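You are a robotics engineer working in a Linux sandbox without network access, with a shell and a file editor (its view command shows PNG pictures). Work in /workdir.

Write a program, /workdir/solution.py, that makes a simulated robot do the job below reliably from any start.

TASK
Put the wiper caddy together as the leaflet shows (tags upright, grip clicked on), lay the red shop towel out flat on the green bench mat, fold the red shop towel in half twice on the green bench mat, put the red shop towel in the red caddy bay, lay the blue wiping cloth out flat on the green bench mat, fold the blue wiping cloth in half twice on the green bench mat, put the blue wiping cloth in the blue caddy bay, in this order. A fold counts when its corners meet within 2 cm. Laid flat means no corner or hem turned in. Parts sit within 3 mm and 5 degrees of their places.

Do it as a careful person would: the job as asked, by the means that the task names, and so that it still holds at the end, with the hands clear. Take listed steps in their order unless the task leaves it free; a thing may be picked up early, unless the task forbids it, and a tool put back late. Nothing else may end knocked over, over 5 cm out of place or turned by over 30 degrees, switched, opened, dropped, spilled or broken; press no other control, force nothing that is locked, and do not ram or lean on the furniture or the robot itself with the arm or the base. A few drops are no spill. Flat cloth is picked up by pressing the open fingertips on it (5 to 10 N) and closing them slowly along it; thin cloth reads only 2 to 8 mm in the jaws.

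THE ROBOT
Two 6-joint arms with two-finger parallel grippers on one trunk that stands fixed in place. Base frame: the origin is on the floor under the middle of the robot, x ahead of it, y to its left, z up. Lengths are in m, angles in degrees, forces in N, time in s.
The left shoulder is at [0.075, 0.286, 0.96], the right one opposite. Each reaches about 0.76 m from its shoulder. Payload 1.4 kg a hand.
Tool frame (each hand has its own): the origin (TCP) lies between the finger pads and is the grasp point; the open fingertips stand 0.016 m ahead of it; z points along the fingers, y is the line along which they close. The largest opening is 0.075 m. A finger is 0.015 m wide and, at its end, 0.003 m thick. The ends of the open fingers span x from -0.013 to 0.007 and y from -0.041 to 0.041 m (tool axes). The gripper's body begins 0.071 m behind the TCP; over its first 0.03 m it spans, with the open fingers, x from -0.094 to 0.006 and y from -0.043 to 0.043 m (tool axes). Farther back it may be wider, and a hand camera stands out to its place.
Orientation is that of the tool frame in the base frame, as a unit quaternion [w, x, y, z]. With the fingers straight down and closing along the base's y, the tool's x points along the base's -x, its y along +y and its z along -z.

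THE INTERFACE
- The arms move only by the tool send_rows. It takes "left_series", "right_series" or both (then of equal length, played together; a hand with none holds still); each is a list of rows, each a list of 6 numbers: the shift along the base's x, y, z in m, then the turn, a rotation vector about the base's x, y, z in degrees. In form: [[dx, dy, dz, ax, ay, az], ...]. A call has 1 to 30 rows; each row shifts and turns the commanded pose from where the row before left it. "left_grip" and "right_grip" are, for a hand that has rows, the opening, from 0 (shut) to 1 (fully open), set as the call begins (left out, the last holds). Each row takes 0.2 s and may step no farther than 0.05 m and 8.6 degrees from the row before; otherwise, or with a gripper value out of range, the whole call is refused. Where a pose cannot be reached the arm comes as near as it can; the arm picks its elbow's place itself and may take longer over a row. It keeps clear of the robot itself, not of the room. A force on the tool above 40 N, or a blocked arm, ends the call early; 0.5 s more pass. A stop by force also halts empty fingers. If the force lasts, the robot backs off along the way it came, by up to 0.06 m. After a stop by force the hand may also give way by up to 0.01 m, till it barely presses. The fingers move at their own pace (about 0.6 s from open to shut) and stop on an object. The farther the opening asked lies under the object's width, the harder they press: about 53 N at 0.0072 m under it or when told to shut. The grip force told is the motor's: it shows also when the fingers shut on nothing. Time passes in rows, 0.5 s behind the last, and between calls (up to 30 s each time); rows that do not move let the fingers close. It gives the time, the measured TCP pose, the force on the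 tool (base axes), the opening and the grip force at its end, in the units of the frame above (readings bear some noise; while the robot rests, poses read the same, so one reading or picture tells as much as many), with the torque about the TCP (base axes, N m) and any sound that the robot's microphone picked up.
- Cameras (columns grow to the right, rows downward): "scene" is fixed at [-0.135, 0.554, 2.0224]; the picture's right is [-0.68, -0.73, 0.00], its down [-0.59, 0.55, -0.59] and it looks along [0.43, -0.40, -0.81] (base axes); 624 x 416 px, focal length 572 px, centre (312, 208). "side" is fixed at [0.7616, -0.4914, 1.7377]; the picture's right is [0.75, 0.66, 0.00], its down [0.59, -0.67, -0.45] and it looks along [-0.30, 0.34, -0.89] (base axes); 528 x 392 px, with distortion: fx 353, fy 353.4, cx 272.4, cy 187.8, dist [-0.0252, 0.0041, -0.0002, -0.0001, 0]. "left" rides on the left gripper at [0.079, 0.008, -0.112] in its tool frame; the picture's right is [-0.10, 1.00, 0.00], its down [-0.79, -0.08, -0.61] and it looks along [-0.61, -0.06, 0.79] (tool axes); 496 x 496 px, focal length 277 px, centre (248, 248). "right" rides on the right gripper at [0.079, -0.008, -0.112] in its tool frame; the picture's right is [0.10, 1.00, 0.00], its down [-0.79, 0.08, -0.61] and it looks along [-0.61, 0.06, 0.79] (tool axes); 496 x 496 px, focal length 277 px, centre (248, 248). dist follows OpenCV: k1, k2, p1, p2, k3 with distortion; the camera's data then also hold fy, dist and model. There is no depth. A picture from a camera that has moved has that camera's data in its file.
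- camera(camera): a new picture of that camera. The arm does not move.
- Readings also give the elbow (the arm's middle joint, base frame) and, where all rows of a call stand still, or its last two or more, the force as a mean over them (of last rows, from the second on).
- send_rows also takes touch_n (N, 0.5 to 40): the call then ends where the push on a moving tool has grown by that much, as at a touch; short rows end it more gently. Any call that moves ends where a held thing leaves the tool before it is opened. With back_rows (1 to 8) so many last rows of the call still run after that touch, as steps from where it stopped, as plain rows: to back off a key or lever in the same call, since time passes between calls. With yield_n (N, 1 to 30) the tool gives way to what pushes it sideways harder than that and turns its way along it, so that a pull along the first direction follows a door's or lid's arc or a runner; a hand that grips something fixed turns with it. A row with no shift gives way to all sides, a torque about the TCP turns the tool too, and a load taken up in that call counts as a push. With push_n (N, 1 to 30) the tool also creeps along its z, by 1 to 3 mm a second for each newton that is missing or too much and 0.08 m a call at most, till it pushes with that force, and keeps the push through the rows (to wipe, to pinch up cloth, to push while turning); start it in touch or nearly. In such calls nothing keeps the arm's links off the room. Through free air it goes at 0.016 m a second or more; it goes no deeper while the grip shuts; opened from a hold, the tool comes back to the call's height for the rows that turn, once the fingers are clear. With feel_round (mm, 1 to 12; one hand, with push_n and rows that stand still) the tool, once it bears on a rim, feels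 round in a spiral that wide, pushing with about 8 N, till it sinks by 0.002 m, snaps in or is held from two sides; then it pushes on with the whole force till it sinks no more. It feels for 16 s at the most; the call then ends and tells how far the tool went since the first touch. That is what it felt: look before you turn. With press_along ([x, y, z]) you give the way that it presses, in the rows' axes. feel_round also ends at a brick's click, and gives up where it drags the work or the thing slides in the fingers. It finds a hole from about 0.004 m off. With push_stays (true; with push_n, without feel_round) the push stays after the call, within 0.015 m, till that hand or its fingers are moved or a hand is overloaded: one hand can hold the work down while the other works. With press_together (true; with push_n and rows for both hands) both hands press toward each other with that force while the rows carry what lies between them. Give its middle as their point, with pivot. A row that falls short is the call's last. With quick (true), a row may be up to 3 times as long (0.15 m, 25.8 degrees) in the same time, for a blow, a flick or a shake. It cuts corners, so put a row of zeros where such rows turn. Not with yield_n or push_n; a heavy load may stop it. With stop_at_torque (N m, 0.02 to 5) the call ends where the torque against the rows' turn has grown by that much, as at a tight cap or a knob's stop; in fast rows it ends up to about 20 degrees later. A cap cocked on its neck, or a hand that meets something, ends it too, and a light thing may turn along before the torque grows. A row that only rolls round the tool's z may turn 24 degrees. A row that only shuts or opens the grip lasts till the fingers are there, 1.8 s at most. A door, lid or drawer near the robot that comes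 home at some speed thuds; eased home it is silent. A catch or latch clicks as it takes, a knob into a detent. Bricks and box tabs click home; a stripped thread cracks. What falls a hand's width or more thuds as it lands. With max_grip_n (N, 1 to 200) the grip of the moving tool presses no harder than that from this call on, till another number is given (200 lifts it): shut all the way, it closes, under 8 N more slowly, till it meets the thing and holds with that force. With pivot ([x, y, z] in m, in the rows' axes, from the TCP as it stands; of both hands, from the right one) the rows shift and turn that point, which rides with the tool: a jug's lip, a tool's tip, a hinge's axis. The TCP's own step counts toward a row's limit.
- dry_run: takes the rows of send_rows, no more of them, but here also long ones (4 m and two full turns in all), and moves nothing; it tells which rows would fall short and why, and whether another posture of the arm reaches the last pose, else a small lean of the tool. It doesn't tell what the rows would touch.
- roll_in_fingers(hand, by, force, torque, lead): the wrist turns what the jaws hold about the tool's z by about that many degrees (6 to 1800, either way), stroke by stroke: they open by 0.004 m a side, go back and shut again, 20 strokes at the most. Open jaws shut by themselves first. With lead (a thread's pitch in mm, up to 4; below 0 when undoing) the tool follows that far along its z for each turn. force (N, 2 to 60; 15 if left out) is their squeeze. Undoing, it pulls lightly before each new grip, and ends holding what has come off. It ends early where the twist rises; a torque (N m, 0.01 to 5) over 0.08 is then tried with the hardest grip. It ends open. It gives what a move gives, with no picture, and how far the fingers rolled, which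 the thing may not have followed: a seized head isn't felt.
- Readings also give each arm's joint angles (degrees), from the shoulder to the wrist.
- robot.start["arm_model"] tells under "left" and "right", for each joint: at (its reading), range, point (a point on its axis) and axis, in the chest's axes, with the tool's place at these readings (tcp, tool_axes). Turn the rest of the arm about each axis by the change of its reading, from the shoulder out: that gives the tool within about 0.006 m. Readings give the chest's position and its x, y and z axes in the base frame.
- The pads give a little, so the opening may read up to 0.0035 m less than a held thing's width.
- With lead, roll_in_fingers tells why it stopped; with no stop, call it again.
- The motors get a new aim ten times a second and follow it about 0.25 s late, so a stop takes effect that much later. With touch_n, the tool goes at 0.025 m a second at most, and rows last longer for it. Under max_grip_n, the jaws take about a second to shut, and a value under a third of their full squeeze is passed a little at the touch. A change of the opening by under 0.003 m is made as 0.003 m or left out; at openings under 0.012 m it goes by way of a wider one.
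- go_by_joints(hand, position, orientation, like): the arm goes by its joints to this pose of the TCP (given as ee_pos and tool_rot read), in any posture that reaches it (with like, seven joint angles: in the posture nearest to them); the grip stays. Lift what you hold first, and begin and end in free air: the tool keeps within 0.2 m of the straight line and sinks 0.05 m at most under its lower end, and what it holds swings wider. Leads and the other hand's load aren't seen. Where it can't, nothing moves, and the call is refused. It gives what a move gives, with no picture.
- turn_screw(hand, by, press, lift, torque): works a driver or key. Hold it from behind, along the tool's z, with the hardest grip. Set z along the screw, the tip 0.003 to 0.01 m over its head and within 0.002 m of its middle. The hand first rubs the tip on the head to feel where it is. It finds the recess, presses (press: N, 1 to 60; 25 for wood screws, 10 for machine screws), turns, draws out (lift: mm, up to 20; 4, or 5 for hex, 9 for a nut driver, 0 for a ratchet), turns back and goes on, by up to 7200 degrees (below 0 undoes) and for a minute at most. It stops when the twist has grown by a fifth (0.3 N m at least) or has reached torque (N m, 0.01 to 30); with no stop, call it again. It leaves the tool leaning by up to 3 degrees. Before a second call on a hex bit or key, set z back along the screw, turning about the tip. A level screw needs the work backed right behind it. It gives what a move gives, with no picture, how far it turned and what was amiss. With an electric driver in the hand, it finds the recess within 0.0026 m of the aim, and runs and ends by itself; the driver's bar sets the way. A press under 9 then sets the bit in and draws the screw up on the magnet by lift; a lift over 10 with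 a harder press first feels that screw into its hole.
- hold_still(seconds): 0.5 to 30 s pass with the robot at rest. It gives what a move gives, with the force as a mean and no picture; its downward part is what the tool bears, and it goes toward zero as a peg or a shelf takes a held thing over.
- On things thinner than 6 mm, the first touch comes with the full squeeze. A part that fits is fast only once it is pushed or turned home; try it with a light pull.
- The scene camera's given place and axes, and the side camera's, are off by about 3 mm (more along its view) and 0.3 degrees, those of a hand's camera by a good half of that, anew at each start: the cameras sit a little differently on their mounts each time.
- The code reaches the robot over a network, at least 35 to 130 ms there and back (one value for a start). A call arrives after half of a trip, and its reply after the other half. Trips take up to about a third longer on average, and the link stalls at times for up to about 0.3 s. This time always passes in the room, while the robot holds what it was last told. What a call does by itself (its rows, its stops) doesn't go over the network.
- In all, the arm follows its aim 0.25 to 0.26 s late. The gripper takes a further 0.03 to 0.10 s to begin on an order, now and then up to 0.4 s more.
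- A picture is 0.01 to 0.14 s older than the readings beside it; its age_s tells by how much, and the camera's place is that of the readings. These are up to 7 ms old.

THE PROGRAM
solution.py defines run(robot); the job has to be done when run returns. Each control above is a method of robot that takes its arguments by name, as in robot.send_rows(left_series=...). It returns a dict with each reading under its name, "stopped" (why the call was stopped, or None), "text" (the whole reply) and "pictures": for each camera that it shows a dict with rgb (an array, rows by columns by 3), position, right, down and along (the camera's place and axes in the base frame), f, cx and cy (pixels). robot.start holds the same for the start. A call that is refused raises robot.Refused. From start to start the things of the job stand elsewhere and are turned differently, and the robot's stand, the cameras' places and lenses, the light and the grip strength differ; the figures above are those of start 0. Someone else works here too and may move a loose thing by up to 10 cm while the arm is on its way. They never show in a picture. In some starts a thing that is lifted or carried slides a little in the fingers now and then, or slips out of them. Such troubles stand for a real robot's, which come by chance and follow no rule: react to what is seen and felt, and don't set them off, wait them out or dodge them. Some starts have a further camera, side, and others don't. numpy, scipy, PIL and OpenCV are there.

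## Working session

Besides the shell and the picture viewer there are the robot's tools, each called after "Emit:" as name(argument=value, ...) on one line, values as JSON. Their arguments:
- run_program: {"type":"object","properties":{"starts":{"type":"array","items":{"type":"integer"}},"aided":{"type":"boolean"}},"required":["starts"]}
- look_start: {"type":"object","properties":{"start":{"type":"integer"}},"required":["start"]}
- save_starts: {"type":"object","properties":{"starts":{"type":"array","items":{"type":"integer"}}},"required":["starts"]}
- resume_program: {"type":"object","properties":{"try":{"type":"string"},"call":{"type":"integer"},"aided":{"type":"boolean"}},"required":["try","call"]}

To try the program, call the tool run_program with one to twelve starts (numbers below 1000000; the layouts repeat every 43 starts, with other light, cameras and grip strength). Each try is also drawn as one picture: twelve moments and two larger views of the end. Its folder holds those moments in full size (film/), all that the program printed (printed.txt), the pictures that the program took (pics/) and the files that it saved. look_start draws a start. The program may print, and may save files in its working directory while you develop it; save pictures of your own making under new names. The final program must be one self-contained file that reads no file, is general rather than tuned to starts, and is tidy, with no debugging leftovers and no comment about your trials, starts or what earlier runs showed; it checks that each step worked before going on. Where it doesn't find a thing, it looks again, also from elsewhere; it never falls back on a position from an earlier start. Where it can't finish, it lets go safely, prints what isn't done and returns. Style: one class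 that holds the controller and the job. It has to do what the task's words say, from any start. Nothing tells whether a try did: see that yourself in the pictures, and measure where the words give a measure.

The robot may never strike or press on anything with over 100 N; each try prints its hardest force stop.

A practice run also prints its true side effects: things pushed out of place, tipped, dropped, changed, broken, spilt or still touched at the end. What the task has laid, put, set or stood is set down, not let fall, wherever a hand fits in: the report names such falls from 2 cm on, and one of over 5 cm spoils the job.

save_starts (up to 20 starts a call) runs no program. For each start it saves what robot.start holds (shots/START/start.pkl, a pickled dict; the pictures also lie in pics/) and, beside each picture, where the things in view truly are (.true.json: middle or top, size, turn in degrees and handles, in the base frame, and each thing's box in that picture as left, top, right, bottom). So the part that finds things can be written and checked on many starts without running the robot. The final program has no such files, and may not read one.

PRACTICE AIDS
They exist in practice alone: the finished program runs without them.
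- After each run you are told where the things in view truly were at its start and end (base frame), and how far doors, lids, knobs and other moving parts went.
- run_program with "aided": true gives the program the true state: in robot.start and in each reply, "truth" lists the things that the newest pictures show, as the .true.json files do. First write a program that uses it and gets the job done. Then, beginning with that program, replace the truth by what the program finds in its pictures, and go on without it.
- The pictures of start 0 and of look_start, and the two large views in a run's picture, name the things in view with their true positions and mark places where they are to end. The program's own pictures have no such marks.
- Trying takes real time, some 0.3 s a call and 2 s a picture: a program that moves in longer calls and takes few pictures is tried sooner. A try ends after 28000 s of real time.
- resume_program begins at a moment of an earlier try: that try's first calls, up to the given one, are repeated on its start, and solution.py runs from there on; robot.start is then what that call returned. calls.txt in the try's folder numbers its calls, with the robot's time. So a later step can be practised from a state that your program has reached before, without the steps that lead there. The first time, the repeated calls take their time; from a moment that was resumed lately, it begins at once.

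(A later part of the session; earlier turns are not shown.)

```bash
cd /workdir; sed -n '/MARK cal/,$p' runs/006_start1/dev.txt | python3 -c "
import sys,re
print(re.sub(r'(\.\d{3})\d+',r'\1',sys.stdin.read()))" | cut -c1-260; ls runs/006_start1/im | tr '\n' ' '
```

```text
### MARK cal call 27 real 47 sim 34.0
28 pinch 9r 2s t=36 | l [12.3, 324.0, 37.1] e[3.1, -0.0, 1.4] F[0.6, -0.3, 1.1] op 35.1/0  
29 pinch 3r 1s t=38 | l [12.6, 322.2, 11.0] e[2.7, -1.2, 2.1] F[-0.1, -0.5, 0.4] op 35.1/0  
31 pinch 1r 2s t=39 | l [10.7, 322.0, 8.4] e[0.7, -1.4, -0.6] F[-0.7, 0.6, 0.0] op 1.6/54  
32 pinch 2r 4s t=40 | l [10.7, 323.2, 46.1] e[0.3, 0.1, -3.2] F[0.6, -0.5, 0.0] op 1.6/54  
34 run 18r 14s t=44 | l [-1.3, 51.5, 456.8] e[-1.1, 1.3, -3.5] F[-1.0, 0.7, -2.1] op 1.6/54  
35 run 17r 10s t=48 | r [-48.4, -201.8, 300.4] e[1.4, -1.3, 0.5] F[0.7, -1.7, -1.1] op 75.1/0  
36 look right support 0 innov [ 0.3 -0.3 -0.8] [-0.06  0.06 -0.  ] caddy [  40.  -304.6] -0.03
1 [0.008 0.045 0.446] [[-0.034, 0.04, 0.194], [0.004, 0.04, 0.455], [0.017, 0.021, 0.214], [-0.030, 0.096, 0.085]]
37 park 17r 10s t=52 | r [-161.8, -437.9, 250.7] e[0.5, 1.9, 0.7] F[1.7, -1.3, 0.5] op 75.1/0  
38 run 26r 17s t=58 | l [-79.8, 257.1, 31.6] e[0.5, -2.8, 2.1] F[-0.6, -0.7, 1.2] op 1.4/54  
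39 run 1r 4s t=59 | l [-80.8, 258.5, 30.9] e[-0.4, -1.3, 1.3] F[0.6, -0.7, -0.4] op 50.2/0  
40 run 3r 2s t=60 | l [-81.9, 260.5, 127.1] e[-1.8, 1.0, -2.8] F[0.1, -0.2, -1.2] op 50.2/0  
41 top 7r 2s t=62 | l [-63.2, 90.5, 317.0] e[1.9, -0.6, 0.7] F[-2.0, 0.6, -1.9] op 50.2/0  
42 look left support 216 innov [ 3.2 -3.4  3. ] [-0.26 -0.31 -0.07] caddy [  39.8 -305. ] 0.05
42 TOP [[-0.081, 0.032, 0.014], [-0.104, 0.286, 0.029], [-0.157, 0.049, 0.003], [-0.023, -0.017, 0.011]] 0.48
### MARK laid call 42 real 121 sim 62.2
pair 1 2 {'left': (array([-0.098,  0.267,  0.029 ]), np.float64(-52.576)), 'right': (array([-0.141 ,  0.059,  0.003 ]), np.float64(31.636))}
43 pinch 15r 3s t=66 | l [-97.4, 266.3, 41.9] e[1.6, -0.5, 3.6] F[0.3, -0.4, 0.5] op 35.1/0 | r [-137.8, 61.1, 41.2] e[2.7, 1.9, 3.1] F[0.0, -0.5, 0.6] op 35.1/0  
44 pinch 3r 3s t=67 | l [-97.7, 266.5, 18.1] e[1.2, -0.8, 7.4] F[-0.8, -1.0, 7.1] op 35.1/0 | r [-138.9, 61.0, 21.2] e[2.2, 1.3, 10.1] F[1.7, -0.5, 3.7] op 35.1/0  
47 pinch 1r 8s t=69 | l [-99.7, 264.9, 18.2] e[-1.3, -2.4, 7.3] F[-1.0, -1.5, 7.4] op 2.7/54 | r [-139.0, 63.8, 20.7] e[2.1, 4.2, 9.6] F[-1.2, 0.0, 2.8] op 1.9/54  
48 pinch 2r 4s t=70 | l [-99.9, 265.2, 49.8] e[-1.9, -1.8, -1.0] F[0.6, -0.6, -1.1] op 2.7/54 | r [-138.3, 62.7, 49.4] e[2.8, 3.0, -1.6] F[0.7, 0.4, -0.4] op 1.9/54  
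51 run 9r 10s t=73 | l [0.7, 88.3, 346.1] e[4.7, -4.7, 2.4] F[-1.2, 1.0, -1.7] op 2.7/54 | r [-5.5, -93.8, 341.0] e[0.6, -0.4, -3.3] F[-2.9, -1.0, -2.8] op 1.9/54  
52 run 3r 5s t=74 | l [-6.0, 100.2, 344.1] e[-0.8, -2.1, -1.5] F[0.1, 0.4, 0.4] op 2.7/54 | r [-5.0, -101.7, 339.9] e[1.1, 1.8, -4.4] F[0.1, 0.3, 0.4] op 1.9/54  
0.2 [[0.010, -0.03, 0.168], [-0.018, 0.105, 0.342], [-0.015, -0.11, 0.312], [0.012, -0.096, 0.106]]
54 run 3r 4s t=75 | l [-5.4, 108.9, 343.7] e[-0.2, -4.0, -0.9] F[1.1, -1.0, 0.3] op 2.7/54 | r [-4.4, -109.6, 342.4] e[1.7, 3.9, -1.9] F[0.5, 1.2, 0.7] op 1.9/54  
0.22 [[0.015, -0.032, 0.182], [-0.016, 0.113, 0.342], [-0.015, -0.118, 0.314], [0.022, -0.1, 0.108]]
56 run 3r 4s t=77 | l [3.9, 108.9, 348.9] e[6.8, -13.0, 5.8] F[-1.3, -1.5, -0.4] op 2.7/54 | r [-4.9, -113.0, 346.9] e[1.0, 9.9, 2.2] F[-1.0, 1.2, -0.4] op 1.9/55  
0.24 [[0.014, -0.029, 0.189], [-0.008, 0.113, 0.348], [-0.016, -0.12, 0.320], [0.020, -0.096, 0.112]]
59 run 4r 5s t=78 | l [137.1, 110.7, 314.1] e[-3.3, -3.1, 1.5] F[0.5, -1.7, 0.8] op 2.7/54 | r [137.5, -109.6, 310.7] e[-2.4, 4.3, -1.1] F[-4.2, -1.0, -2.6] op 1.9/53  
60 run 15r 15s t=82 | l [-124.8, 105.0, 28.6] e[5.0, -5.3, 1.0] F[-0.9, -0.2, -0.2] op 2.7/54 | r [-125.7, -101.2, 31.4] e[4.2, 9.0, 3.3] F[0.8, 1.0, 0.6] op 1.9/54  
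61 run 1r 5s t=83 | l [-126.7, 108.4, 28.6] e[2.4, -1.3, 0.5] F[-0.4, 0.3, 0.2] op 39.7/0 | r [-128.7, -104.7, 30.7] e[1.1, 5.4, 2.7] F[-0.1, 0.1, 0.5] op 40.0/0  
62 run 2r 1s t=84 | l [-128.1, 111.4, 106.7] e[1.5, 2.1, -1.5] F[1.5, -0.2, -0.2] op 39.7/0 | r [-131.4, -108.3, 105.6] e[-1.4, 1.7, -2.3] F[0.4, 0.2, -0.5] op 40.0/0  
63 park 10r 3s t=87 | r [-163.6, -439.3, 250.0] e[-0.9, 0.8, 0.0] F[-1.2, 1.2, -1.9] op 40.0/0  
64 top 6r 2s t=88 | l [-73.5, 57.7, 313.6] e[0.4, 0.9, 1.1] F[-2.4, 1.1, -2.5] op 39.7/0  
65 look left support 291 innov [ 1.1 -1.4  0.3] [-0.03  0.04 -0.07] caddy [  39.8 -304.9] 0.12
65 TOP [[0.050, -0.023, 0.004], [-0.132, 0.118, 0.024], [-0.144, -0.111, 0.003], [0.122, -0.095, 0.003]] 0.62
### MARK flat call 65 real 201 sim 88.5
pair 1 2 {'left': (array([-0.117,  0.103,  0.024 ]), np.float64(-45.245)), 'right': (array([-0.129, -0.097,  0.003 ]), np.float64(40.965))}
66 pinch 12r 3s t=91 | l [-114.4, 100.3, 125.2] e[4.7, -5.4, 88.1] F[-1.8, 1.6, 0.2] op 34.8/0 | r [-132.0, -107.7, 114.1] e[-1.8, -10.2, 76.1] F[-1.7, -1.4, -0.7] op 35.1/0  STOP None
    >> ['left hand out of reach, approached as far as the arm can: row 10 (row 10: the arm would meet the other arm; short by 0.017 m and 3.0 degrees)', 'right hand out of reach, approached as far as the arm can: row 10 (row 10: the arm would meet the other ar
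67 pinch 9r 3s t=94 | l [-113.6, 99.9, 32.5] e[5.0, -4.1, 22.1] F[-0.5, -0.1, -1.0] op 34.8/0 | r [-129.5, -106.0, 20.0] e[0.4, -8.2, 8.9] F[0.5, -1.3, 5.9] op 34.8/0  
70 pinch 1r 4s t=95 | l [-113.4, 98.8, 32.9] e[5.2, -5.1, 22.6] F[0.2, -0.9, 1.8] op 2.4/54 | r [-131.0, -103.6, 20.3] e[-1.1, -5.8, 9.2] F[-0.8, 0.6, 4.0] op 2.2/54  
71 pinch 2r 4s t=96 | l [-113.1, 98.2, 69.1] e[4.7, -5.3, 18.7] F[0.5, -1.1, -1.1] op 2.4/54 | r [-129.7, -102.6, 54.9] e[0.2, -4.8, 3.8] F[0.1, 0.1, -1.2] op 2.2/54  
74 run 8r 11s t=98 | l [14.7, 77.7, 359.8] e[18.7, -13.8, 18.7] F[-1.7, 0.8, -4.7] op 2.4/54 | r [-7.4, -100.8, 350.2] e[-1.2, -7.5, 5.8] F[-3.5, -1.5, -1.8] op 2.2/54  STOP None
    >> ['left hand out of reach, approached as far as the arm can: row 8 (row 8: joint 4 at its end (1 is at the shoulder); short by 0.012 m and 1.0 degrees)']
75 run 3r 5s t=99 | l [7.3, 92.3, 358.1] e[11.6, -10.2, 14.6] F[0.5, 0.4, 1.3] op 2.4/55 | r [-5.3, -110.9, 346.8] e[0.6, -7.1, 2.4] F[0.2, 1.2, 0.2] op 2.2/54  
0.2 [[0.016, -0.006, 0.161], [-0.012, 0.091, 0.345], [-0.012, -0.117, 0.326], [0.021, -0.102, 0.122]]
77 run 3r 5s t=101 | l [-2.4, 102.9, 354.3] e[1.9, -9.6, 10.5] F[1.2, -2.6, 0.9] op 2.4/54 | r [-6.0, -115.2, 348.0] e[0.1, -1.7, 3.6] F[0.2, 2.0, 0.7] op 2.2/54  
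0.22 [[0.016, -0.002, 0.163], [-0.021, 0.1, 0.342], [-0.013, -0.12, 0.328], [0.024, -0.109, 0.124]]
79 run 3r 4s t=102 | l [11.1, 101.6, 359.0] e[14.7, -20.5, 18.1] F[-1.0, -1.6, -0.8] op 2.4/54 | r [-5.5, -120.9, 351.7] e[0.2, 2.2, 6.9] F[-0.4, 2.3, -1.0] op 2.2/54  
0.24 [[0.018, 0.0, 0.171], [-0.007, 0.097, 0.347], [-0.013, -0.125, 0.332], [0.029, -0.106, 0.126]]
82 run 4r 6s t=103 | l [140.7, 102.9, 323.4] e[-0.6, -10.6, 11.8] F[-0.6, -1.0, -0.7] op 2.4/54 | r [136.8, -117.3, 318.5] e[-3.3, -3.4, 6.6] F[-3.0, -1.1, -1.8] op 2.2/54  
83 run 15r 16s t=107 | l [-124.9, 97.0, 40.4] e[4.7, -13.6, 13.4] F[-1.4, -1.0, 0.1] op 2.4/54 | r [-126.8, -109.1, 36.3] e[3.0, 1.1, 8.1] F[0.1, 1.7, 0.7] op 2.2/54  
84 run 1r 4s t=108 | l [-128.2, 102.4, 39.3] e[0.8, -7.3, 11.7] F[-0.2, -0.1, 0.5] op 40.5/0 | r [-129.9, -114.1, 34.6] e[-0.0, -4.0, 6.5] F[-0.5, 0.3, 0.5] op 40.2/0  
85 run 2r 3s t=109 | l [-130.5, 107.1, 118.1] e[-1.0, -2.2, 10.1] F[0.1, 0.2, 0.0] op 40.5/0 | r [-130.7, -117.3, 111.9] e[-0.8, -7.3, 3.9] F[-0.8, 0.4, -0.6] op 40.2/0  
86 park 10r 3s t=112 | r [-164.5, -451.3, 253.7] e[-1.8, -10.9, 3.8] F[-1.6, 1.0, -0.5] op 40.2/0  
87 top 6r 2s t=113 | l [-49.9, 35.9, 324.7] e[10.6, -10.4, 10.4] F[-1.9, 1.5, -2.9] op 40.5/0  
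88 look left support 278 innov [ 3.1 -1.9  2.4] [-0.31 -0.4   0.02] caddy [  39.9 -304.5] 0.25
88 TOP [[0.076, 0.01, 0.004], [-0.146, 0.106, 0.025], [-0.137, -0.119, 0.005], [0.112, -0.099, 0.003]] 0.69
### MARK flat call 88 real 285 sim 113.4

0000_left.png 0000_right.png 0000_scene.png 0000_side.png 0002_scene.png 0003_side.png 0005_left.png 0007_left.png 0009_left.png 0011_left.png 0014_right.png 0016_right.png 0018_right.png 0020_right.png 0022_right.png 0023_right.png 0025_scene.png 0026_side.png 0030_left.png 0033_left.png 0036_right.png 0042_left.png 0045_left.png 0046_right.png 0049_left.png 0050_right.png 0053_side.png 0055_side.png 0057_side.png 0058_scene.png 0065_left.png 0068_left.png 0069_right.png 0072_left.png 0073_right.png 0076_side.png 0078_side.png 0080_side.png 0081_scene.png 0088_left.png 
```

```bash
cd /workdir && ls && cat build.sh && cat src/10_head.py
```

```text
__pycache__
build.sh
dev
exp
pics
runs
shots
solution.py
src
start0
tools
v
#!/bin/bash
# usage: build.sh [experiment.py]   (no argument: the final program)
cd /workdir
if [ -n "$1" ]; then cat src/[1-8]*.py dev/devtail.py "$@" > solution.py; else cat src/*.py > solution.py; fi
cat src/[1-8]*.py > dev/lib.py
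python3 -m py_compile solution.py
"""Assemble the wiper caddy, then spread, fold and stow the two cloths.

Places are in metres in the bench frame: its origin is on the bench top under
the middle of the green mat, x runs away from the robot, y to its left, z up.
A pose is a pair (position, rotation matrix).
"""
import itertools
import re

import cv2
import numpy as np
from scipy.optimize import least_squares, minimize
from scipy.spatial.transform import Rotation

HANDS = ('left', 'right')
SIDE = {'left': 1, 'right': -1}
OTHER = {'left': 'right', 'right': 'left'}
X, Y, Z = np.eye(3)

# The robot.
FINGERS_DOWN = np.diag([-1.0, 1.0, -1.0])
ARM_FOOT = np.array([0.06, 0.3, 0.96])
SHOULDER_OFFSET, UPPER_ARM, WRIST_LINK = 0.02, 0.264, 0.074
FOREARM = np.array([0.245, 0.0, 0.06])
WRIST_TO_TCP = np.array([0.044, 0.0, 0.1663])
TOOL_IN_WRIST = np.array([[0.0, 0.0, 1.0], [0.0, 1.0, 0.0], [-1.0, 0.0, 0.0]])
JOINT_RANGE = np.radians([[-148, 173], [-88, 118], [30, 175], [-88, 88], [2, 178], [-118, 118]])
FULL_OPENING = 0.075
FINGERTIP = 0.016
# Spread of the terms that make up an arm's pose error, as error_terms() orders them.
ERROR_SPREAD = np.r_[[0.03] * 6, [0.01] * 3, [0.012] * 2, [0.0025] * 3, 0.0023, [0.0005] * 5,
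                     [0.012] * 3, [0.003] * 12, [0.0005] * 3]
POSE_NOISE = np.r_[[0.0007] * 3, [0.0015] * 3]

# The bench, the mat and the caddy.
BENCH_HEIGHT = 0.74
MAT_HALF, MAT_TOP = 0.165, 0.002
PATCH_HALF, PATCH_TOP = np.array([0.06, 0.065]), 0.005
BAY_X = {'red': -0.0972, 'blue': 0.0972}
CADDY_HALF, CADDY_TOP = np.array([0.193, 0.1]), 0.05


# ---------------------------------------------------------------- geometry

def unit(vector):
    vector = np.asarray(vector, float)
    return vector / (np.linalg.norm(vector, axis=-1, keepdims=True) + 1e-12)


def length(vector):
    return np.linalg.norm(vector, axis=-1)


def turn(axis, degrees):
    return Rotation.from_rotvec(np.radians(degrees) * unit(axis)).as_matrix()


def from_rotvec(vector):
    return Rotation.from_rotvec(vector).as_matrix()


def to_rotvec(rotation):
    return Rotation.from_matrix(rotation).as_rotvec()


def heading(vector):
    return np.degrees(np.arctan2(vector[1], vector[0]))


def toward(degrees):
    return np.array([np.cos(np.radians(degrees)), np.sin(np.radians(degrees)), 0.0])


def wrap(degrees, period=360):
    return (degrees + period / 2) % period - period / 2


def at_height(point, z):
    return np.array([point[0], point[1], z])


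def shifted(pose, shift):
    return pose[0] + shift, pose[1]


def compose(outer, inner):
    return outer[0] + outer[1] @ inner[0], outer[1] @ inner[1]


def inverse(pose):
    return -pose[1].T @ pose[0], pose[1].T


def carried(pose, points):
    """Points given in the frame of the pose, in the outer frame."""
    return np.asarray(points, float) @ pose[1].T + pose[0]


def nudged(pose, twist, about=None):
    """The pose shifted by twist[:3] and turned by twist[3:] about a point (its origin if left out)."""
    about = pose[0] if about is None else about
    rotation = from_rotvec(twist[3:6])
    return about + twist[:3] + rotation @ (pose[0] - about), rotation @ pose[1]


def hand_rotation(yaw, lean=0.0, lean_heading=None):
    """Fingers down and turned by yaw, then with their tips swung out toward lean_heading."""
    lean_heading = yaw if lean_heading is None else lean_heading
    return turn(toward(lean_heading - 90), lean) @ turn(Z, yaw) @ FINGERS_DOWN


def swing_and_yaw(rotation):
    """Split a hand's rotation into the swing from straight down (a rotation vector) and the yaw."""
    swing = unit(np.cross(-Z, rotation[:, 2])) * np.arccos(np.clip(-rotation[2, 2], -1, 1))
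    return swing, heading(-(from_rotvec(-swing) @ rotation)[:, 0])


def jacobian(function, x):
    value = function(x)
    return value, np.stack([(function(x + 1e-6 * e) - value) / 1e-6 for e in np.eye(len(x))], 1)


# ---------------------------------------------------------------- the arms, in the robot's base frame

def arm_joints(hand, pose):
    """The joint angles for a tool pose, and the least room to a limit (below 0: out of reach)."""
    side = SIDE[hand]
    wrist = pose[0] - pose[1] @ WRIST_TO_TCP - ARM_FOOT * [1, side, 1]
    azimuth = np.arctan2(wrist[1], wrist[0])
    c, s = np.cos(azimuth), np.sin(azimuth)
    m = np.array([[c, s, 0], [-s, c, 0], [0, 0, 1]]) @ pose[1] @ TOOL_IN_WRIST.T
    pitch, sway, roll = np.arctan2(-m[2, 0], m[0, 0]), np.arcsin(np.clip(m[1, 0], -1, 1)), np.arctan2(-m[1, 2], m[1, 1])
    out = np.hypot(wrist[0], wrist[1]) - SHOULDER_OFFSET - WRIST_LINK * np.cos(pitch)
    up = wrist[2] + WRIST_LINK * np.sin(pitch)
    forearm = length(FOREARM)
    stretch = (out ** 2 + up ** 2 - UPPER_ARM ** 2 - forearm ** 2) / (2 * UPPER_ARM * forearm)
    bend = np.arccos(np.clip(stretch, -1, 1))
    shoulder = np.arctan2(out, up) - np.arctan2(forearm * np.sin(bend), UPPER_ARM + forearm * np.cos(bend))
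    elbow = bend + np.arctan2(FOREARM[2], FOREARM[0])
    q = np.array([-side * azimuth, shoulder, elbow, pitch - shoulder - elbow + np.pi / 2,
                  np.pi / 2 + side * sway, -side * roll])
    return q, min((q - JOINT_RANGE[:, 0]).min(), (JOINT_RANGE[:, 1] - q).min(), 1.5 * (1 - stretch))


def arm_axes(hand, q):
    """The direction of each joint's axis, and a point on it."""
    side = SIDE[hand]
    base = from_rotvec(-side * q[0] * Z)
    upper = base @ from_rotvec(q[1] * Y)
    fore = upper @ from_rotvec((q[2] - np.pi / 2) * Y)
    link = fore @ from_rotvec(q[3] * Y)
    wrist = link @ from_rotvec(side * (q[4] - np.pi / 2) * Z)
    points = np.cumsum([ARM_FOOT * [1, side, 1], SHOULDER_OFFSET * base[:, 0], UPPER_ARM * upper[:, 2],
                        fore @ FOREARM, WRIST_LINK * link[:, 0], 0.035 * wrist[:, 0]], axis=0)
    return np.array([-side * Z, base[:, 1], base[:, 1], base[:, 1], side * link[:, 2], -side * wrist[:, 0]]), points


def error_terms(hand, pose, play):
    """How the true tool moves off its reading (6 x n) with each source of error: joint zeros,
    the arm's mounting, the hand's mounting, backlash, sag under weight and eccentric encoders."""
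    q = arm_joints(hand, pose)[0]
    axes, points = arm_axes(hand, q)
    joints = np.c_[np.cross(axes, pose[0] - points), axes]
    masses = np.array([1.3, 1.0, 0.45, 0.4, 0.7])
    centres = np.r_[(points[1:4] + points[2:5]) / 2, [points[5], points[5] + 0.05 * pose[1][:, 2]]]
    loads = [2 * masses[i - 1:] @ np.cross(centres[i - 1:] - points[i], -Z) @ axes[i] for i in (1, 2, 3)]
    nothing = np.zeros((3, 3))
    return np.vstack([joints, np.eye(3, 6), np.c_[np.cross([X, Y], pose[0] - points[0]), [X, Y]],
                      np.c_[nothing, pose[1].T], joints * play[:, None], joints[1:4] * np.c_[loads],
                      joints * np.sin(q)[:, None], joints * np.cos(q)[:, None], np.c_[pose[1].T, nothing]]).T


# ---------------------------------------------------------------- pictures

def project(view, points, camera=None):
    """The pixels at which a picture shows the points."""
    position, rotation = camera or view['camera']
    local = (np.asarray(points, float) - position) @ rotation
    flat = local[..., :2] / np.maximum(local[..., 2:], 1e-3)
    square = np.minimum((flat ** 2).sum(-1, keepdims=True), 2)
    return flat * (1 + square * (view['lens'][0] + square * view['lens'][1])) * view['focus'] + view['centre']


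def rays(view, pixels, camera=None):
    bent = (np.asarray(pixels, float) - view['centre']) / view['focus']
    flat = bent
    for _ in range(3 if view['lens'].any() else 0):
        square = (flat ** 2).sum(-1, keepdims=True)
        flat = bent / (1 + square * (view['lens'][0] + square * view['lens'][1]))
    return unit(np.concatenate([flat, np.ones(flat.shape[:-1] + (1,))], -1) @ (camera or view['camera'])[1].T)


def on_plane(view, pixels, z, camera=None):
    """The points at height z that a picture shows at the pixels."""
    position = (camera or view['camera'])[0]
    direction = rays(view, pixels, camera)
    return position + direction * ((z - position[2]) / np.minimum(direction[..., 2], -1e-3))[..., None]


def sample(image, pixels, outside=0):
    """The image's values between pixels."""
    pixels = np.asarray(pixels, np.float32)
    count = pixels.size // 2
    grid = np.resize(pixels, (count // 1024 + 1, 1024, 2))
    values = cv2.remap(image, grid, None, cv2.INTER_LINEAR, borderMode=cv2.BORDER_CONSTANT, borderValue=[outside] * 3)
    return values.reshape((-1,) + image.shape[2:])[:count].reshape(pixels.shape[:-1] + image.shape[2:])


def disc(radius):
    return cv2.getStructuringElement(cv2.MORPH_ELLIPSE, (2 * radius + 1, 2 * radius + 1))


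def colour_masks(rgb):
    r, g, b = np.moveaxis(cv2.GaussianBlur(rgb.astype(np.float32), (0, 0), 0.8) + 4, 2, 0)
    masks = {'green': (g > 1.18 * r) & (g > 1.07 * b),
             'red': (r > 1.3 * g) & (r > 1.3 * b) & (r - g > 2.2 * (g - b)),
             'blue': (b > 1.42 * r) & (b > 1.17 * g)}
    return {name: mask.astype(np.uint8) for name, mask in masks.items()}


def outline_points(view, mask, spacing=3):
    """Points on a mask's outline, exact to a part of a pixel, where a light grey lies beyond it."""
    mask = cv2.morphologyEx(mask, cv2.MORPH_OPEN, disc(1))
    lines = [c[::spacing, 0] for c in cv2.findContours(mask, cv2.RETR_LIST, cv2.CHAIN_APPROX_NONE)[0] if len(c) > 30]
    points = np.vstack(lines + [np.zeros((0, 2))])
    points = points[((points > 5) & (points < np.array(mask.shape[::-1]) - 6)).all(1)]
    if not len(points):
        return points
    soft = cv2.GaussianBlur(mask.astype(np.float32), (0, 0), 2)
    normals = -unit(sample(np.dstack([cv2.Sobel(soft, -1, 1, 0), cv2.Sobel(soft, -1, 0, 1)]), points))
    sideways = normals[:, None, ::-1] * [1, -1]
    for _ in range(3):
        across = points[:, None] + np.linspace(-3.5, 3.5, 15)[:, None] * normals[:, None]
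        profile = sum(sample(view['image'], across + k * sideways) for k in (-1, 0, 1)) / 3
        beyond = profile[:, -2:].mean(1)
        contrast = profile[:, :2].mean(1) - beyond
        inside = ((profile - beyond[:, None]) * contrast[:, None]).sum(2) / (length(contrast)[:, None] ** 2 + 1e-6)
        offset = inside[:, 2:-2].sum(1) / 2 - 2.75
        points = points + np.clip(offset, -2, 2)[:, None] * normals
    grey = (beyond.min(1) > 70) & (beyond.max(1) < 1.3 * beyond.min(1))
    return points[grey & (abs(offset) < 0.6) & (length(contrast) > 30)]


def rectangle_misfit(view, pixels, camera, place, half):
    """How far (in pixels) outline points lie off the edge of a level rectangle."""
    points = on_plane(view, pixels, place[0][2], camera)
    off = (abs(carried(inverse(place), points)[:, :2]) - half).max(1)
    return off / length(points - camera[0]) * view['focus'][0]


def robust_fit(misfit, covariance, scales):
    """Gauss-Newton fit from a prior that shuts out ever more of the strays; gives the
    solution, the information that the picture holds about it, and the misfit left."""
    prior = np.linalg.inv(covariance)
    x = np.zeros(len(prior))
    for scale in scales:
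        off, slope = jacobian(misfit, x)
        weighted = slope.T / (1 + (off / scale) ** 2) ** 2 / scale ** 2
        information = weighted @ slope
        x = x - np.linalg.solve(information + prior, weighted @ off + prior @ x)
    return x, information, misfit(x)


def level_grid(low, high, step, z):
    xs, ys = np.arange(low[0], high[0], step), np.arange(low[1], high[1], step)
    return np.stack(np.broadcast_arrays(xs[:, None], ys[None, :], z), -1)
```

```bash
cd /workdir && cat src/20_core.py
```

```text
class CaddyJob:
    """The controller for both arms, and the job that it does with them."""

    def __init__(self, robot):
        self.robot = robot
        self.reading = robot.start
        self.bench = (BENCH_HEIGHT * Z, np.eye(3))
        self.caddy = None
        self.command = {hand: self.read_pose(hand) for hand in HANDS}
        self.joints = {hand: arm_joints(hand, self.command[hand])[0] for hand in HANDS}
        self.play = {hand: np.zeros(6) for hand in HANDS}
        self.error = {hand: np.zeros(len(ERROR_SPREAD)) for hand in HANDS}
        self.doubt = {hand: np.diag(ERROR_SPREAD ** 2) for hand in HANDS}
        self.mount_shift = {hand: np.zeros(3) for hand in HANDS}
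        self.mount = {hand: compose(inverse(self.read_pose(hand)), self.given_camera(robot.start['pictures'][hand]))
                      for hand in HANDS}
        self.fixed = {name: None for name in robot.start['pictures'] if name not in HANDS}

    # ------------------------------------------------------------ where the hands are

    def read_pose(self, hand):
        """The tool's pose in the base frame as the motors tell it."""
        w, x, y, z = self.reading[hand + '_tool_rot']
        return np.array(self.reading[hand + '_ee_pos'], float), Rotation.from_quat([x, y, z, w]).as_matrix()

    def to_bench(self, hand, pose):
        """Where the tool truly is when the motors read this pose."""
        error = error_terms(hand, pose, self.play[hand]) @ self.error[hand]
        return compose(inverse(self.bench), nudged(pose, error))

    def to_motors(self, hand, pose, rounds=2):
        """What the motors read when the tool truly has this pose."""
        read = true = compose(self.bench, pose)
        for _ in range(rounds):
            read = nudged(true, -error_terms(hand, read, self.play[hand]) @ self.error[hand])
        return read

    def pose(self, hand):
        return self.to_bench(hand, self.read_pose(hand))

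    def aim(self, hand):
        return self.to_bench(hand, self.command[hand])

    def opening(self, hand):
        return self.reading[hand + '_opening']

    def shoulder(self, hand):
        return carried(inverse(self.bench), ARM_FOOT * [1, SIDE[hand], 1])

    def bearing(self, hand, point):
        return heading(point - self.shoulder(hand))

    def room(self, hand, pose):
        """The least room, in degrees, that a joint has left at this pose."""
        return np.degrees(arm_joints(hand, self.to_motors(hand, pose, 1))[1])

    def within_reach(self, hand, pose, room=2.0):
        """The pose, leaning toward or away from the shoulder as little as the arm needs."""
        offset = to_rotvec(self.to_motors(hand, pose, 1)[1] @ compose(self.bench, pose)[1].T)
        position = self.to_motors(hand, pose, 1)[0]
        axis = toward(self.bearing(hand, pose[0] - pose[1] @ WRIST_TO_TCP) - 90)
        best = None
        for lean in sorted(range(-40, 91, 2), key=abs):
            rotation = turn(axis, lean) @ pose[1]
            left = np.degrees(arm_joints(hand, (position, from_rotvec(offset) @ self.bench[1] @ rotation))[1])
            if left >= room:
                return pose[0], rotation
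            if best is None or left > best[0] + 0.5:
                best = left, rotation
        return pose[0], best[1]

    def reach_down(self, hand, point, yaw=None, room=4.0):
        """The most upright pose at a point; the yaw follows the arm unless it is given."""
        point = np.asarray(point, float)
        yaw = self.bearing(hand, point) if yaw is None else yaw
        return self.within_reach(hand, (point, hand_rotation(yaw)), room)

    def tips_at(self, hand, point, yaw, room=4.0, either_way=True):
        """The most upright pose with both fingertips level at a point, closing across the yaw; None if out of reach."""
        yaws = sorted([yaw, yaw + 180], key=lambda y: abs(wrap(y - self.bearing(hand, point)))) if either_way else [yaw]
        for lean, yaw in itertools.product(sorted(range(-30, 61, 3), key=abs), yaws):
            rotation = hand_rotation(yaw, lean)
            pose = point - FINGERTIP * rotation[:, 2], rotation
            if abs(wrap(yaw - self.bearing(hand, point))) < 115 and self.room(hand, pose) > room:
                return pose
        return None

    def tips(self, hand):
        return carried(self.pose(hand), FINGERTIP * Z)

    def tips_pose(self, hand, point, rotation):
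        """A pose with the fingertips at a point, as near the rotation as the arm can reach."""
        for _ in range(2):
            rotation = self.within_reach(hand, (point - FINGERTIP * rotation[:, 2], rotation), 3.0)[1]
        return point - FINGERTIP * rotation[:, 2], rotation

    # ------------------------------------------------------------ moving

    def send(self, paths, openings=None, **options):
        """Run the hands through poses given as the motors read them; tells whether they got through."""
        count = len(next(iter(paths.values())))
        for part in np.array_split(np.arange(count), -(-count // 30)):
            poses = {hand: [self.command[hand]] + [path[i] for i in part] for hand, path in paths.items()}
            arguments = dict(options)
            for hand, path in poses.items():
                arguments[hand + '_series'] = [np.r_[b[0] - a[0], np.degrees(to_rotvec(b[1] @ a[1].T))].tolist()
                                               for a, b in zip(path, path[1:])]
            for hand, width in (openings or {}).items():
                arguments[hand + '_grip'] = float(np.clip(width / FULL_OPENING, 0, 1))
            self.note(self.robot.send_rows(**arguments))
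            short = re.search(r'\brows? (\d+)', self.reading['text'])
            for hand, path in poses.items():
                if self.reading['stopped']:
                    self.command[hand] = self.read_pose(hand)
                else:
                    self.command[hand] = path[min(int(short.group(1)), len(part))] if short else path[-1]
            if self.reading['stopped'] or short:
                return False
        return True

    def note(self, reading):
        """Take in a reading, and follow on which side of its backlash each joint lies."""
        self.reading = reading
        for hand in HANDS:
            q = arm_joints(hand, self.read_pose(hand))[0]
            self.play[hand] = np.clip(self.play[hand] + (q - self.joints[hand]) / 0.004, -1, 1)
            self.joints[hand] = q

    def wrist_state(self, hand, pose):
        """Swing and yaw of a pose, the yaw counted so that the wrist never has to pass its stop."""
        swing, yaw = swing_and_yaw(pose[1])
        middle = self.bearing(hand, pose[0] - pose[1] @ WRIST_TO_TCP)
        return np.r_[np.degrees(swing), middle + wrap(yaw - middle)]

    def move(self, goals, speed=0.2, spin=38.0, openings=None, rest=0, **options):
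        """Move each hand in straight lines to its pose, or through its list of poses."""
        routes = {hand: [self.aim(hand)] + (goal if isinstance(goal, list) else [goal]) for hand, goal in goals.items()}
        paths = {hand: [] for hand in routes}
        for leg in range(len(next(iter(routes.values()))) - 1):
            ends = {hand: [np.r_[pose[0], self.wrist_state(hand, pose)] for pose in route[leg:leg + 2]]
                    for hand, route in routes.items()}
            seconds = max(max(length(b[:3] - a[:3]) / speed, length(b[3:] - a[3:]) / spin) for a, b in ends.values())
            rows = int(seconds / 0.2 + 0.98) or 1
            for hand, (a, b) in ends.items():
                for state in np.linspace(a, b, rows + 1)[1:]:
                    pose = state[:3], from_rotvec(np.radians(state[3:6])) @ hand_rotation(state[6])
                    paths[hand].append(self.to_motors(hand, self.within_reach(hand, pose, 1.0)))
        paths = self.subdivided(paths, 3 if options.get('quick') else 1)
        return self.send({hand: path + path[-1:] * rest for hand, path in paths.items()}, openings, **options)

    def subdivided(self, paths, allowance):
        """The paths with further rows put in wherever a step is too long for one."""
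        last = {hand: self.command[hand] for hand in paths}
        finer = {hand: [] for hand in paths}
        for poses in zip(*paths.values()):
            steps = {hand: np.r_[pose[0] - last[hand][0], to_rotvec(pose[1] @ last[hand][1].T)]
                     for hand, pose in zip(paths, poses)}
            rows = 1 + int(max(max(length(s[:3]) / 0.049, length(s[3:]) / 0.148) for s in steps.values()) / allowance)
            for hand, step in steps.items():
                finer[hand] += [nudged(last[hand], step * (row + 1) / rows) for row in range(rows)]
                last[hand] = finer[hand][-1]
        return finer

    def shift(self, hands, shift, **options):
        return self.move({hand: shifted(self.aim(hand), shift) for hand in hands}, **options)

    def set_fingers(self, openings, rows=1, **options):
        return self.send({hand: [self.command[hand]] * rows for hand in openings}, openings, **options)

    def park_pose(self, hand):
        return self.reach_down(hand, at_height(self.shoulder(hand) + 0.24 * toward(35 * SIDE[hand]), 0.25))

    def park(self, *hands):
        self.move({hand: self.park_pose(hand) for hand in hands})

    # ------------------------------------------------------------ seeing

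    @staticmethod
    def given_camera(picture):
        axes = np.array([picture['right'], picture['down'], picture['along']], float).T
        return np.array(picture['position'], float), Rotation.from_matrix(axes).as_matrix()

    def make_view(self, name, picture):
        """A picture with its colour masks and the best known place of its camera."""
        lens = picture.get('dist')
        view = {'name': name, 'image': picture['rgb'].astype(np.float32), **colour_masks(picture['rgb']),
                'focus': np.array([picture['f'], picture.get('fy', picture['f'])], float),
                'centre': np.array([picture['cx'], picture['cy']], float) - 0.5,
                'lens': np.zeros(2) if lens is None else np.array(lens[:2], float)}
        if name in HANDS:
            view['tool'] = self.to_bench(name, compose(self.given_camera(picture), inverse(self.mount[name])))
            view['camera'] = compose(view['tool'], shifted(self.mount[name], self.mount_shift[name]))
        else:
            view['camera'] = self.fixed[name] or compose(inverse(self.bench), self.given_camera(picture))
        return view

    def picture(self, name):
        return self.make_view(name, self.robot.camera(camera=name)['pictures'][name])

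    def look(self, hand):
        """A picture from a hand, placed by the mat and the caddy in it; the arm's error is learnt from that."""
        view = self.picture(hand)
        terms = error_terms(hand, self.read_pose(hand), self.play[hand])
        terms = np.kron(np.eye(2), self.bench[1].T) @ terms
        covariance = terms @ self.doubt[hand] @ terms.T + np.diag(POSE_NOISE ** 2)
        twist, information = self.register(view, view['tool'][0], covariance)
        view['tool'] = nudged(view['tool'], twist)
        spread = self.doubt[hand] @ terms.T
        self.error[hand] = self.error[hand] + spread @ np.linalg.solve(covariance, twist)
        gain = np.linalg.solve(np.eye(6) + information @ covariance, information)
        self.doubt[hand] = self.doubt[hand] - spread @ ((gain + gain.T) / 2) @ spread.T
        return view

    def open_edges(self, view, colour):
        """The outline points of a colour that the caddy's walls do not cause."""
        pixels = outline_points(view, view[colour])
        if self.caddy is None:
            return pixels
        at_rim = carried(inverse(self.caddy), on_plane(view, pixels, CADDY_TOP))[:, :2]
        outside = (abs(at_rim) - CADDY_HALF).max(1)
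        return pixels[outside > 0.015] if colour == 'green' else pixels[outside < -0.012]

    def register(self, view, about, covariance):
        """Fit the camera's place, and the caddy's, to the edges of the mat and the bays' coloured floors."""
        edges = {colour: self.open_edges(view, colour) for colour in ('green', 'red', 'blue')}

        def misfit(x):
            camera = nudged(view['camera'], x[:6], about)
            off = [rectangle_misfit(view, edges['green'], camera, (MAT_TOP * Z, np.eye(3)), MAT_HALF)]
            for colour in BAY_X if self.caddy else ():
                caddy = nudged(self.caddy, np.array([x[6], x[7], 0, 0, 0, x[8]]))
                patch = compose(caddy, (np.array([BAY_X[colour], 0, PATCH_TOP]), np.eye(3)))
                off.append(rectangle_misfit(view, edges[colour], camera, patch, PATCH_HALF) + 0.2)
            return np.concatenate(off)

        joint = np.diag(np.r_[np.zeros(6), 0.002, 0.002, 0.01] ** 2)
        joint[:6, :6] = covariance
        widest = max(4.0, 1.5 * view['focus'][0] * np.sqrt(np.diag(covariance)[3:].max()))
        scales = np.r_[np.geomspace(widest, 0.7, int(4 * np.log(widest / 0.7))), 0.7]
        x, information, off = robust_fit(misfit, joint, scales)
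        view['support'] = int((abs(off) < 1).sum())
        if view['support'] < 40:
            return np.zeros(6), np.zeros((6, 6))
        view['camera'] = nudged(view['camera'], x[:6], about)
        if self.caddy:
            self.caddy = nudged(self.caddy, np.array([x[6], x[7], 0, 0, 0, x[8]]))
        loose = information[6:, 6:] + np.linalg.inv(joint[6:, 6:])
        return x[:6], information[:6, :6] - information[:6, 6:] @ np.linalg.solve(loose, information[6:, :6])

    @staticmethod
    def match_rectangles(views, rectangles, low, high, yaws):
        """The level pose that best lays coloured rectangles (colour, x of the middle, half size)
        over what the views show, and the share of them that is seen."""
        step = 0.006
        grid = level_grid(low, high, step, PATCH_TOP)
        seen = {colour: np.max([sample(view[colour], project(view, grid)) for view in views], 0).astype(np.float32)
                for colour, _, _ in rectangles}
        around = level_grid([-0.27, -0.27], [0.271, 0.271], step, 0.0)
        best = None
        for yaw in yaws:
            score = 0
            for colour, middle, half in rectangles:
                off = (abs((around @ turn(Z, yaw))[..., :2] - [middle, 0]) - half).max(-1)
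                kernel = (off < 0) - 0.5 * ((off >= 0) & (off < 0.025))
                score = score + cv2.filter2D(seen[colour], -1, kernel / (off < 0).sum(), borderType=cv2.BORDER_CONSTANT)
            if best is None or score.max() > best[0]:
                best = score.max(), at_height(grid.reshape(-1, 3)[score.argmax()], 0.0), turn(Z, yaw)
        return best[1:], best[0] / len(rectangles)

    def find_mat(self):
        """Set the bench frame on the green mat."""
        views = [self.picture(name) for name in self.fixed]
        for attempt in range(4):
            mat, share = self.match_rectangles(views, [('green', 0.0, MAT_HALF)], (0.0, -0.9), (1.0, 0.9), range(-42, 43, 3))
            if share > 0.75:
                break
            hand = HANDS[attempt % 2]
            self.move({hand: self.reach_down(hand, [0.35, 0.1 * SIDE[hand] * (attempt // 2 * 2 + 1), 0.36])})
            views.append(self.picture(hand))
            self.park(hand)
        else:
            raise RuntimeError('the green mat is not to be seen')
        edges = [outline_points(view, view['green'], 2) for view in views]

        def place(x):
            return nudged(mat, np.array([x[0], x[1], 0, 0, 0, x[2]]))

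        def misfit(x):
            return np.concatenate([rectangle_misfit(view, pixels, view['camera'], shifted(place(x), MAT_TOP * Z), MAT_HALF)
                                   for view, pixels in zip(views, edges)])

        self.bench = compose(self.bench, place(robust_fit(misfit, np.diag([0.02, 0.02, 0.05]) ** 2, [8, 6, 4, 4])[0]))

    def find_caddy(self, views):
        bays = [(colour, x, PATCH_HALF) for colour, x in BAY_X.items()]
        caddy, share = self.match_rectangles(views, bays, (-0.35, -0.7), (0.45, 0.7), range(-180, 180, 4))
        if share > 0.6:
            self.caddy = caddy
        return share > 0.6

    def view_pose(self, hand, target, distance, yaw=None, slant=8.0):
        """A pose from which the hand's camera sees the target clear of the fingers, slant degrees off plumb."""
        target = np.asarray(target, float)
        yaw = self.bearing(hand, target) if yaw is None else yaw
        sight = turn(Y, -14) @ Z
        for lean in np.arange(slant - 14, 70, 3):
            rotation = hand_rotation(yaw, slant - 14)
            rotation = turn(toward(self.bearing(hand, target) - 90), lean - slant + 14) @ rotation
            pose = target - rotation @ (distance * sight + self.mount[hand][0]), rotation
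            if self.room(hand, pose) > 3:
                break
        return pose

    def calibrate(self):
        """Find the mat and the caddy, and learn each arm's and each camera's error from pictures of them."""
        self.park(*HANDS)
        self.find_mat()
        for hand in HANDS:
            ahead = self.bearing(hand, np.zeros(3))
            for target, distance, yaw, slant in (((0, 0, 0), 0.46, 0, 14), ((0.02, 0, 0), 0.36, 55, 14),
                                                 ((-0.03, 0, 0), 0.34, -55, 14), ((0, 0.12 * SIDE[hand], 0), 0.36, 0, 35)):
                self.move({hand: self.view_pose(hand, target, distance, ahead + yaw, slant)})
                view = self.look(hand)
            if hand == 'left':
                self.park(hand)
        self.move({'right': self.view_pose('right', (0.02, -0.25, 0), 0.46, 0, 14)})
        self.find_caddy([self.look('right')])
        self.look('right')
        self.park('right')
        for name in self.fixed:
            view = self.picture(name)
            caddy = self.caddy
            self.register(view, view['camera'][0], np.diag([0.012] * 3 + [0.008] * 3) ** 2)
            self.fixed[name], self.caddy = view['camera'], caddy
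```

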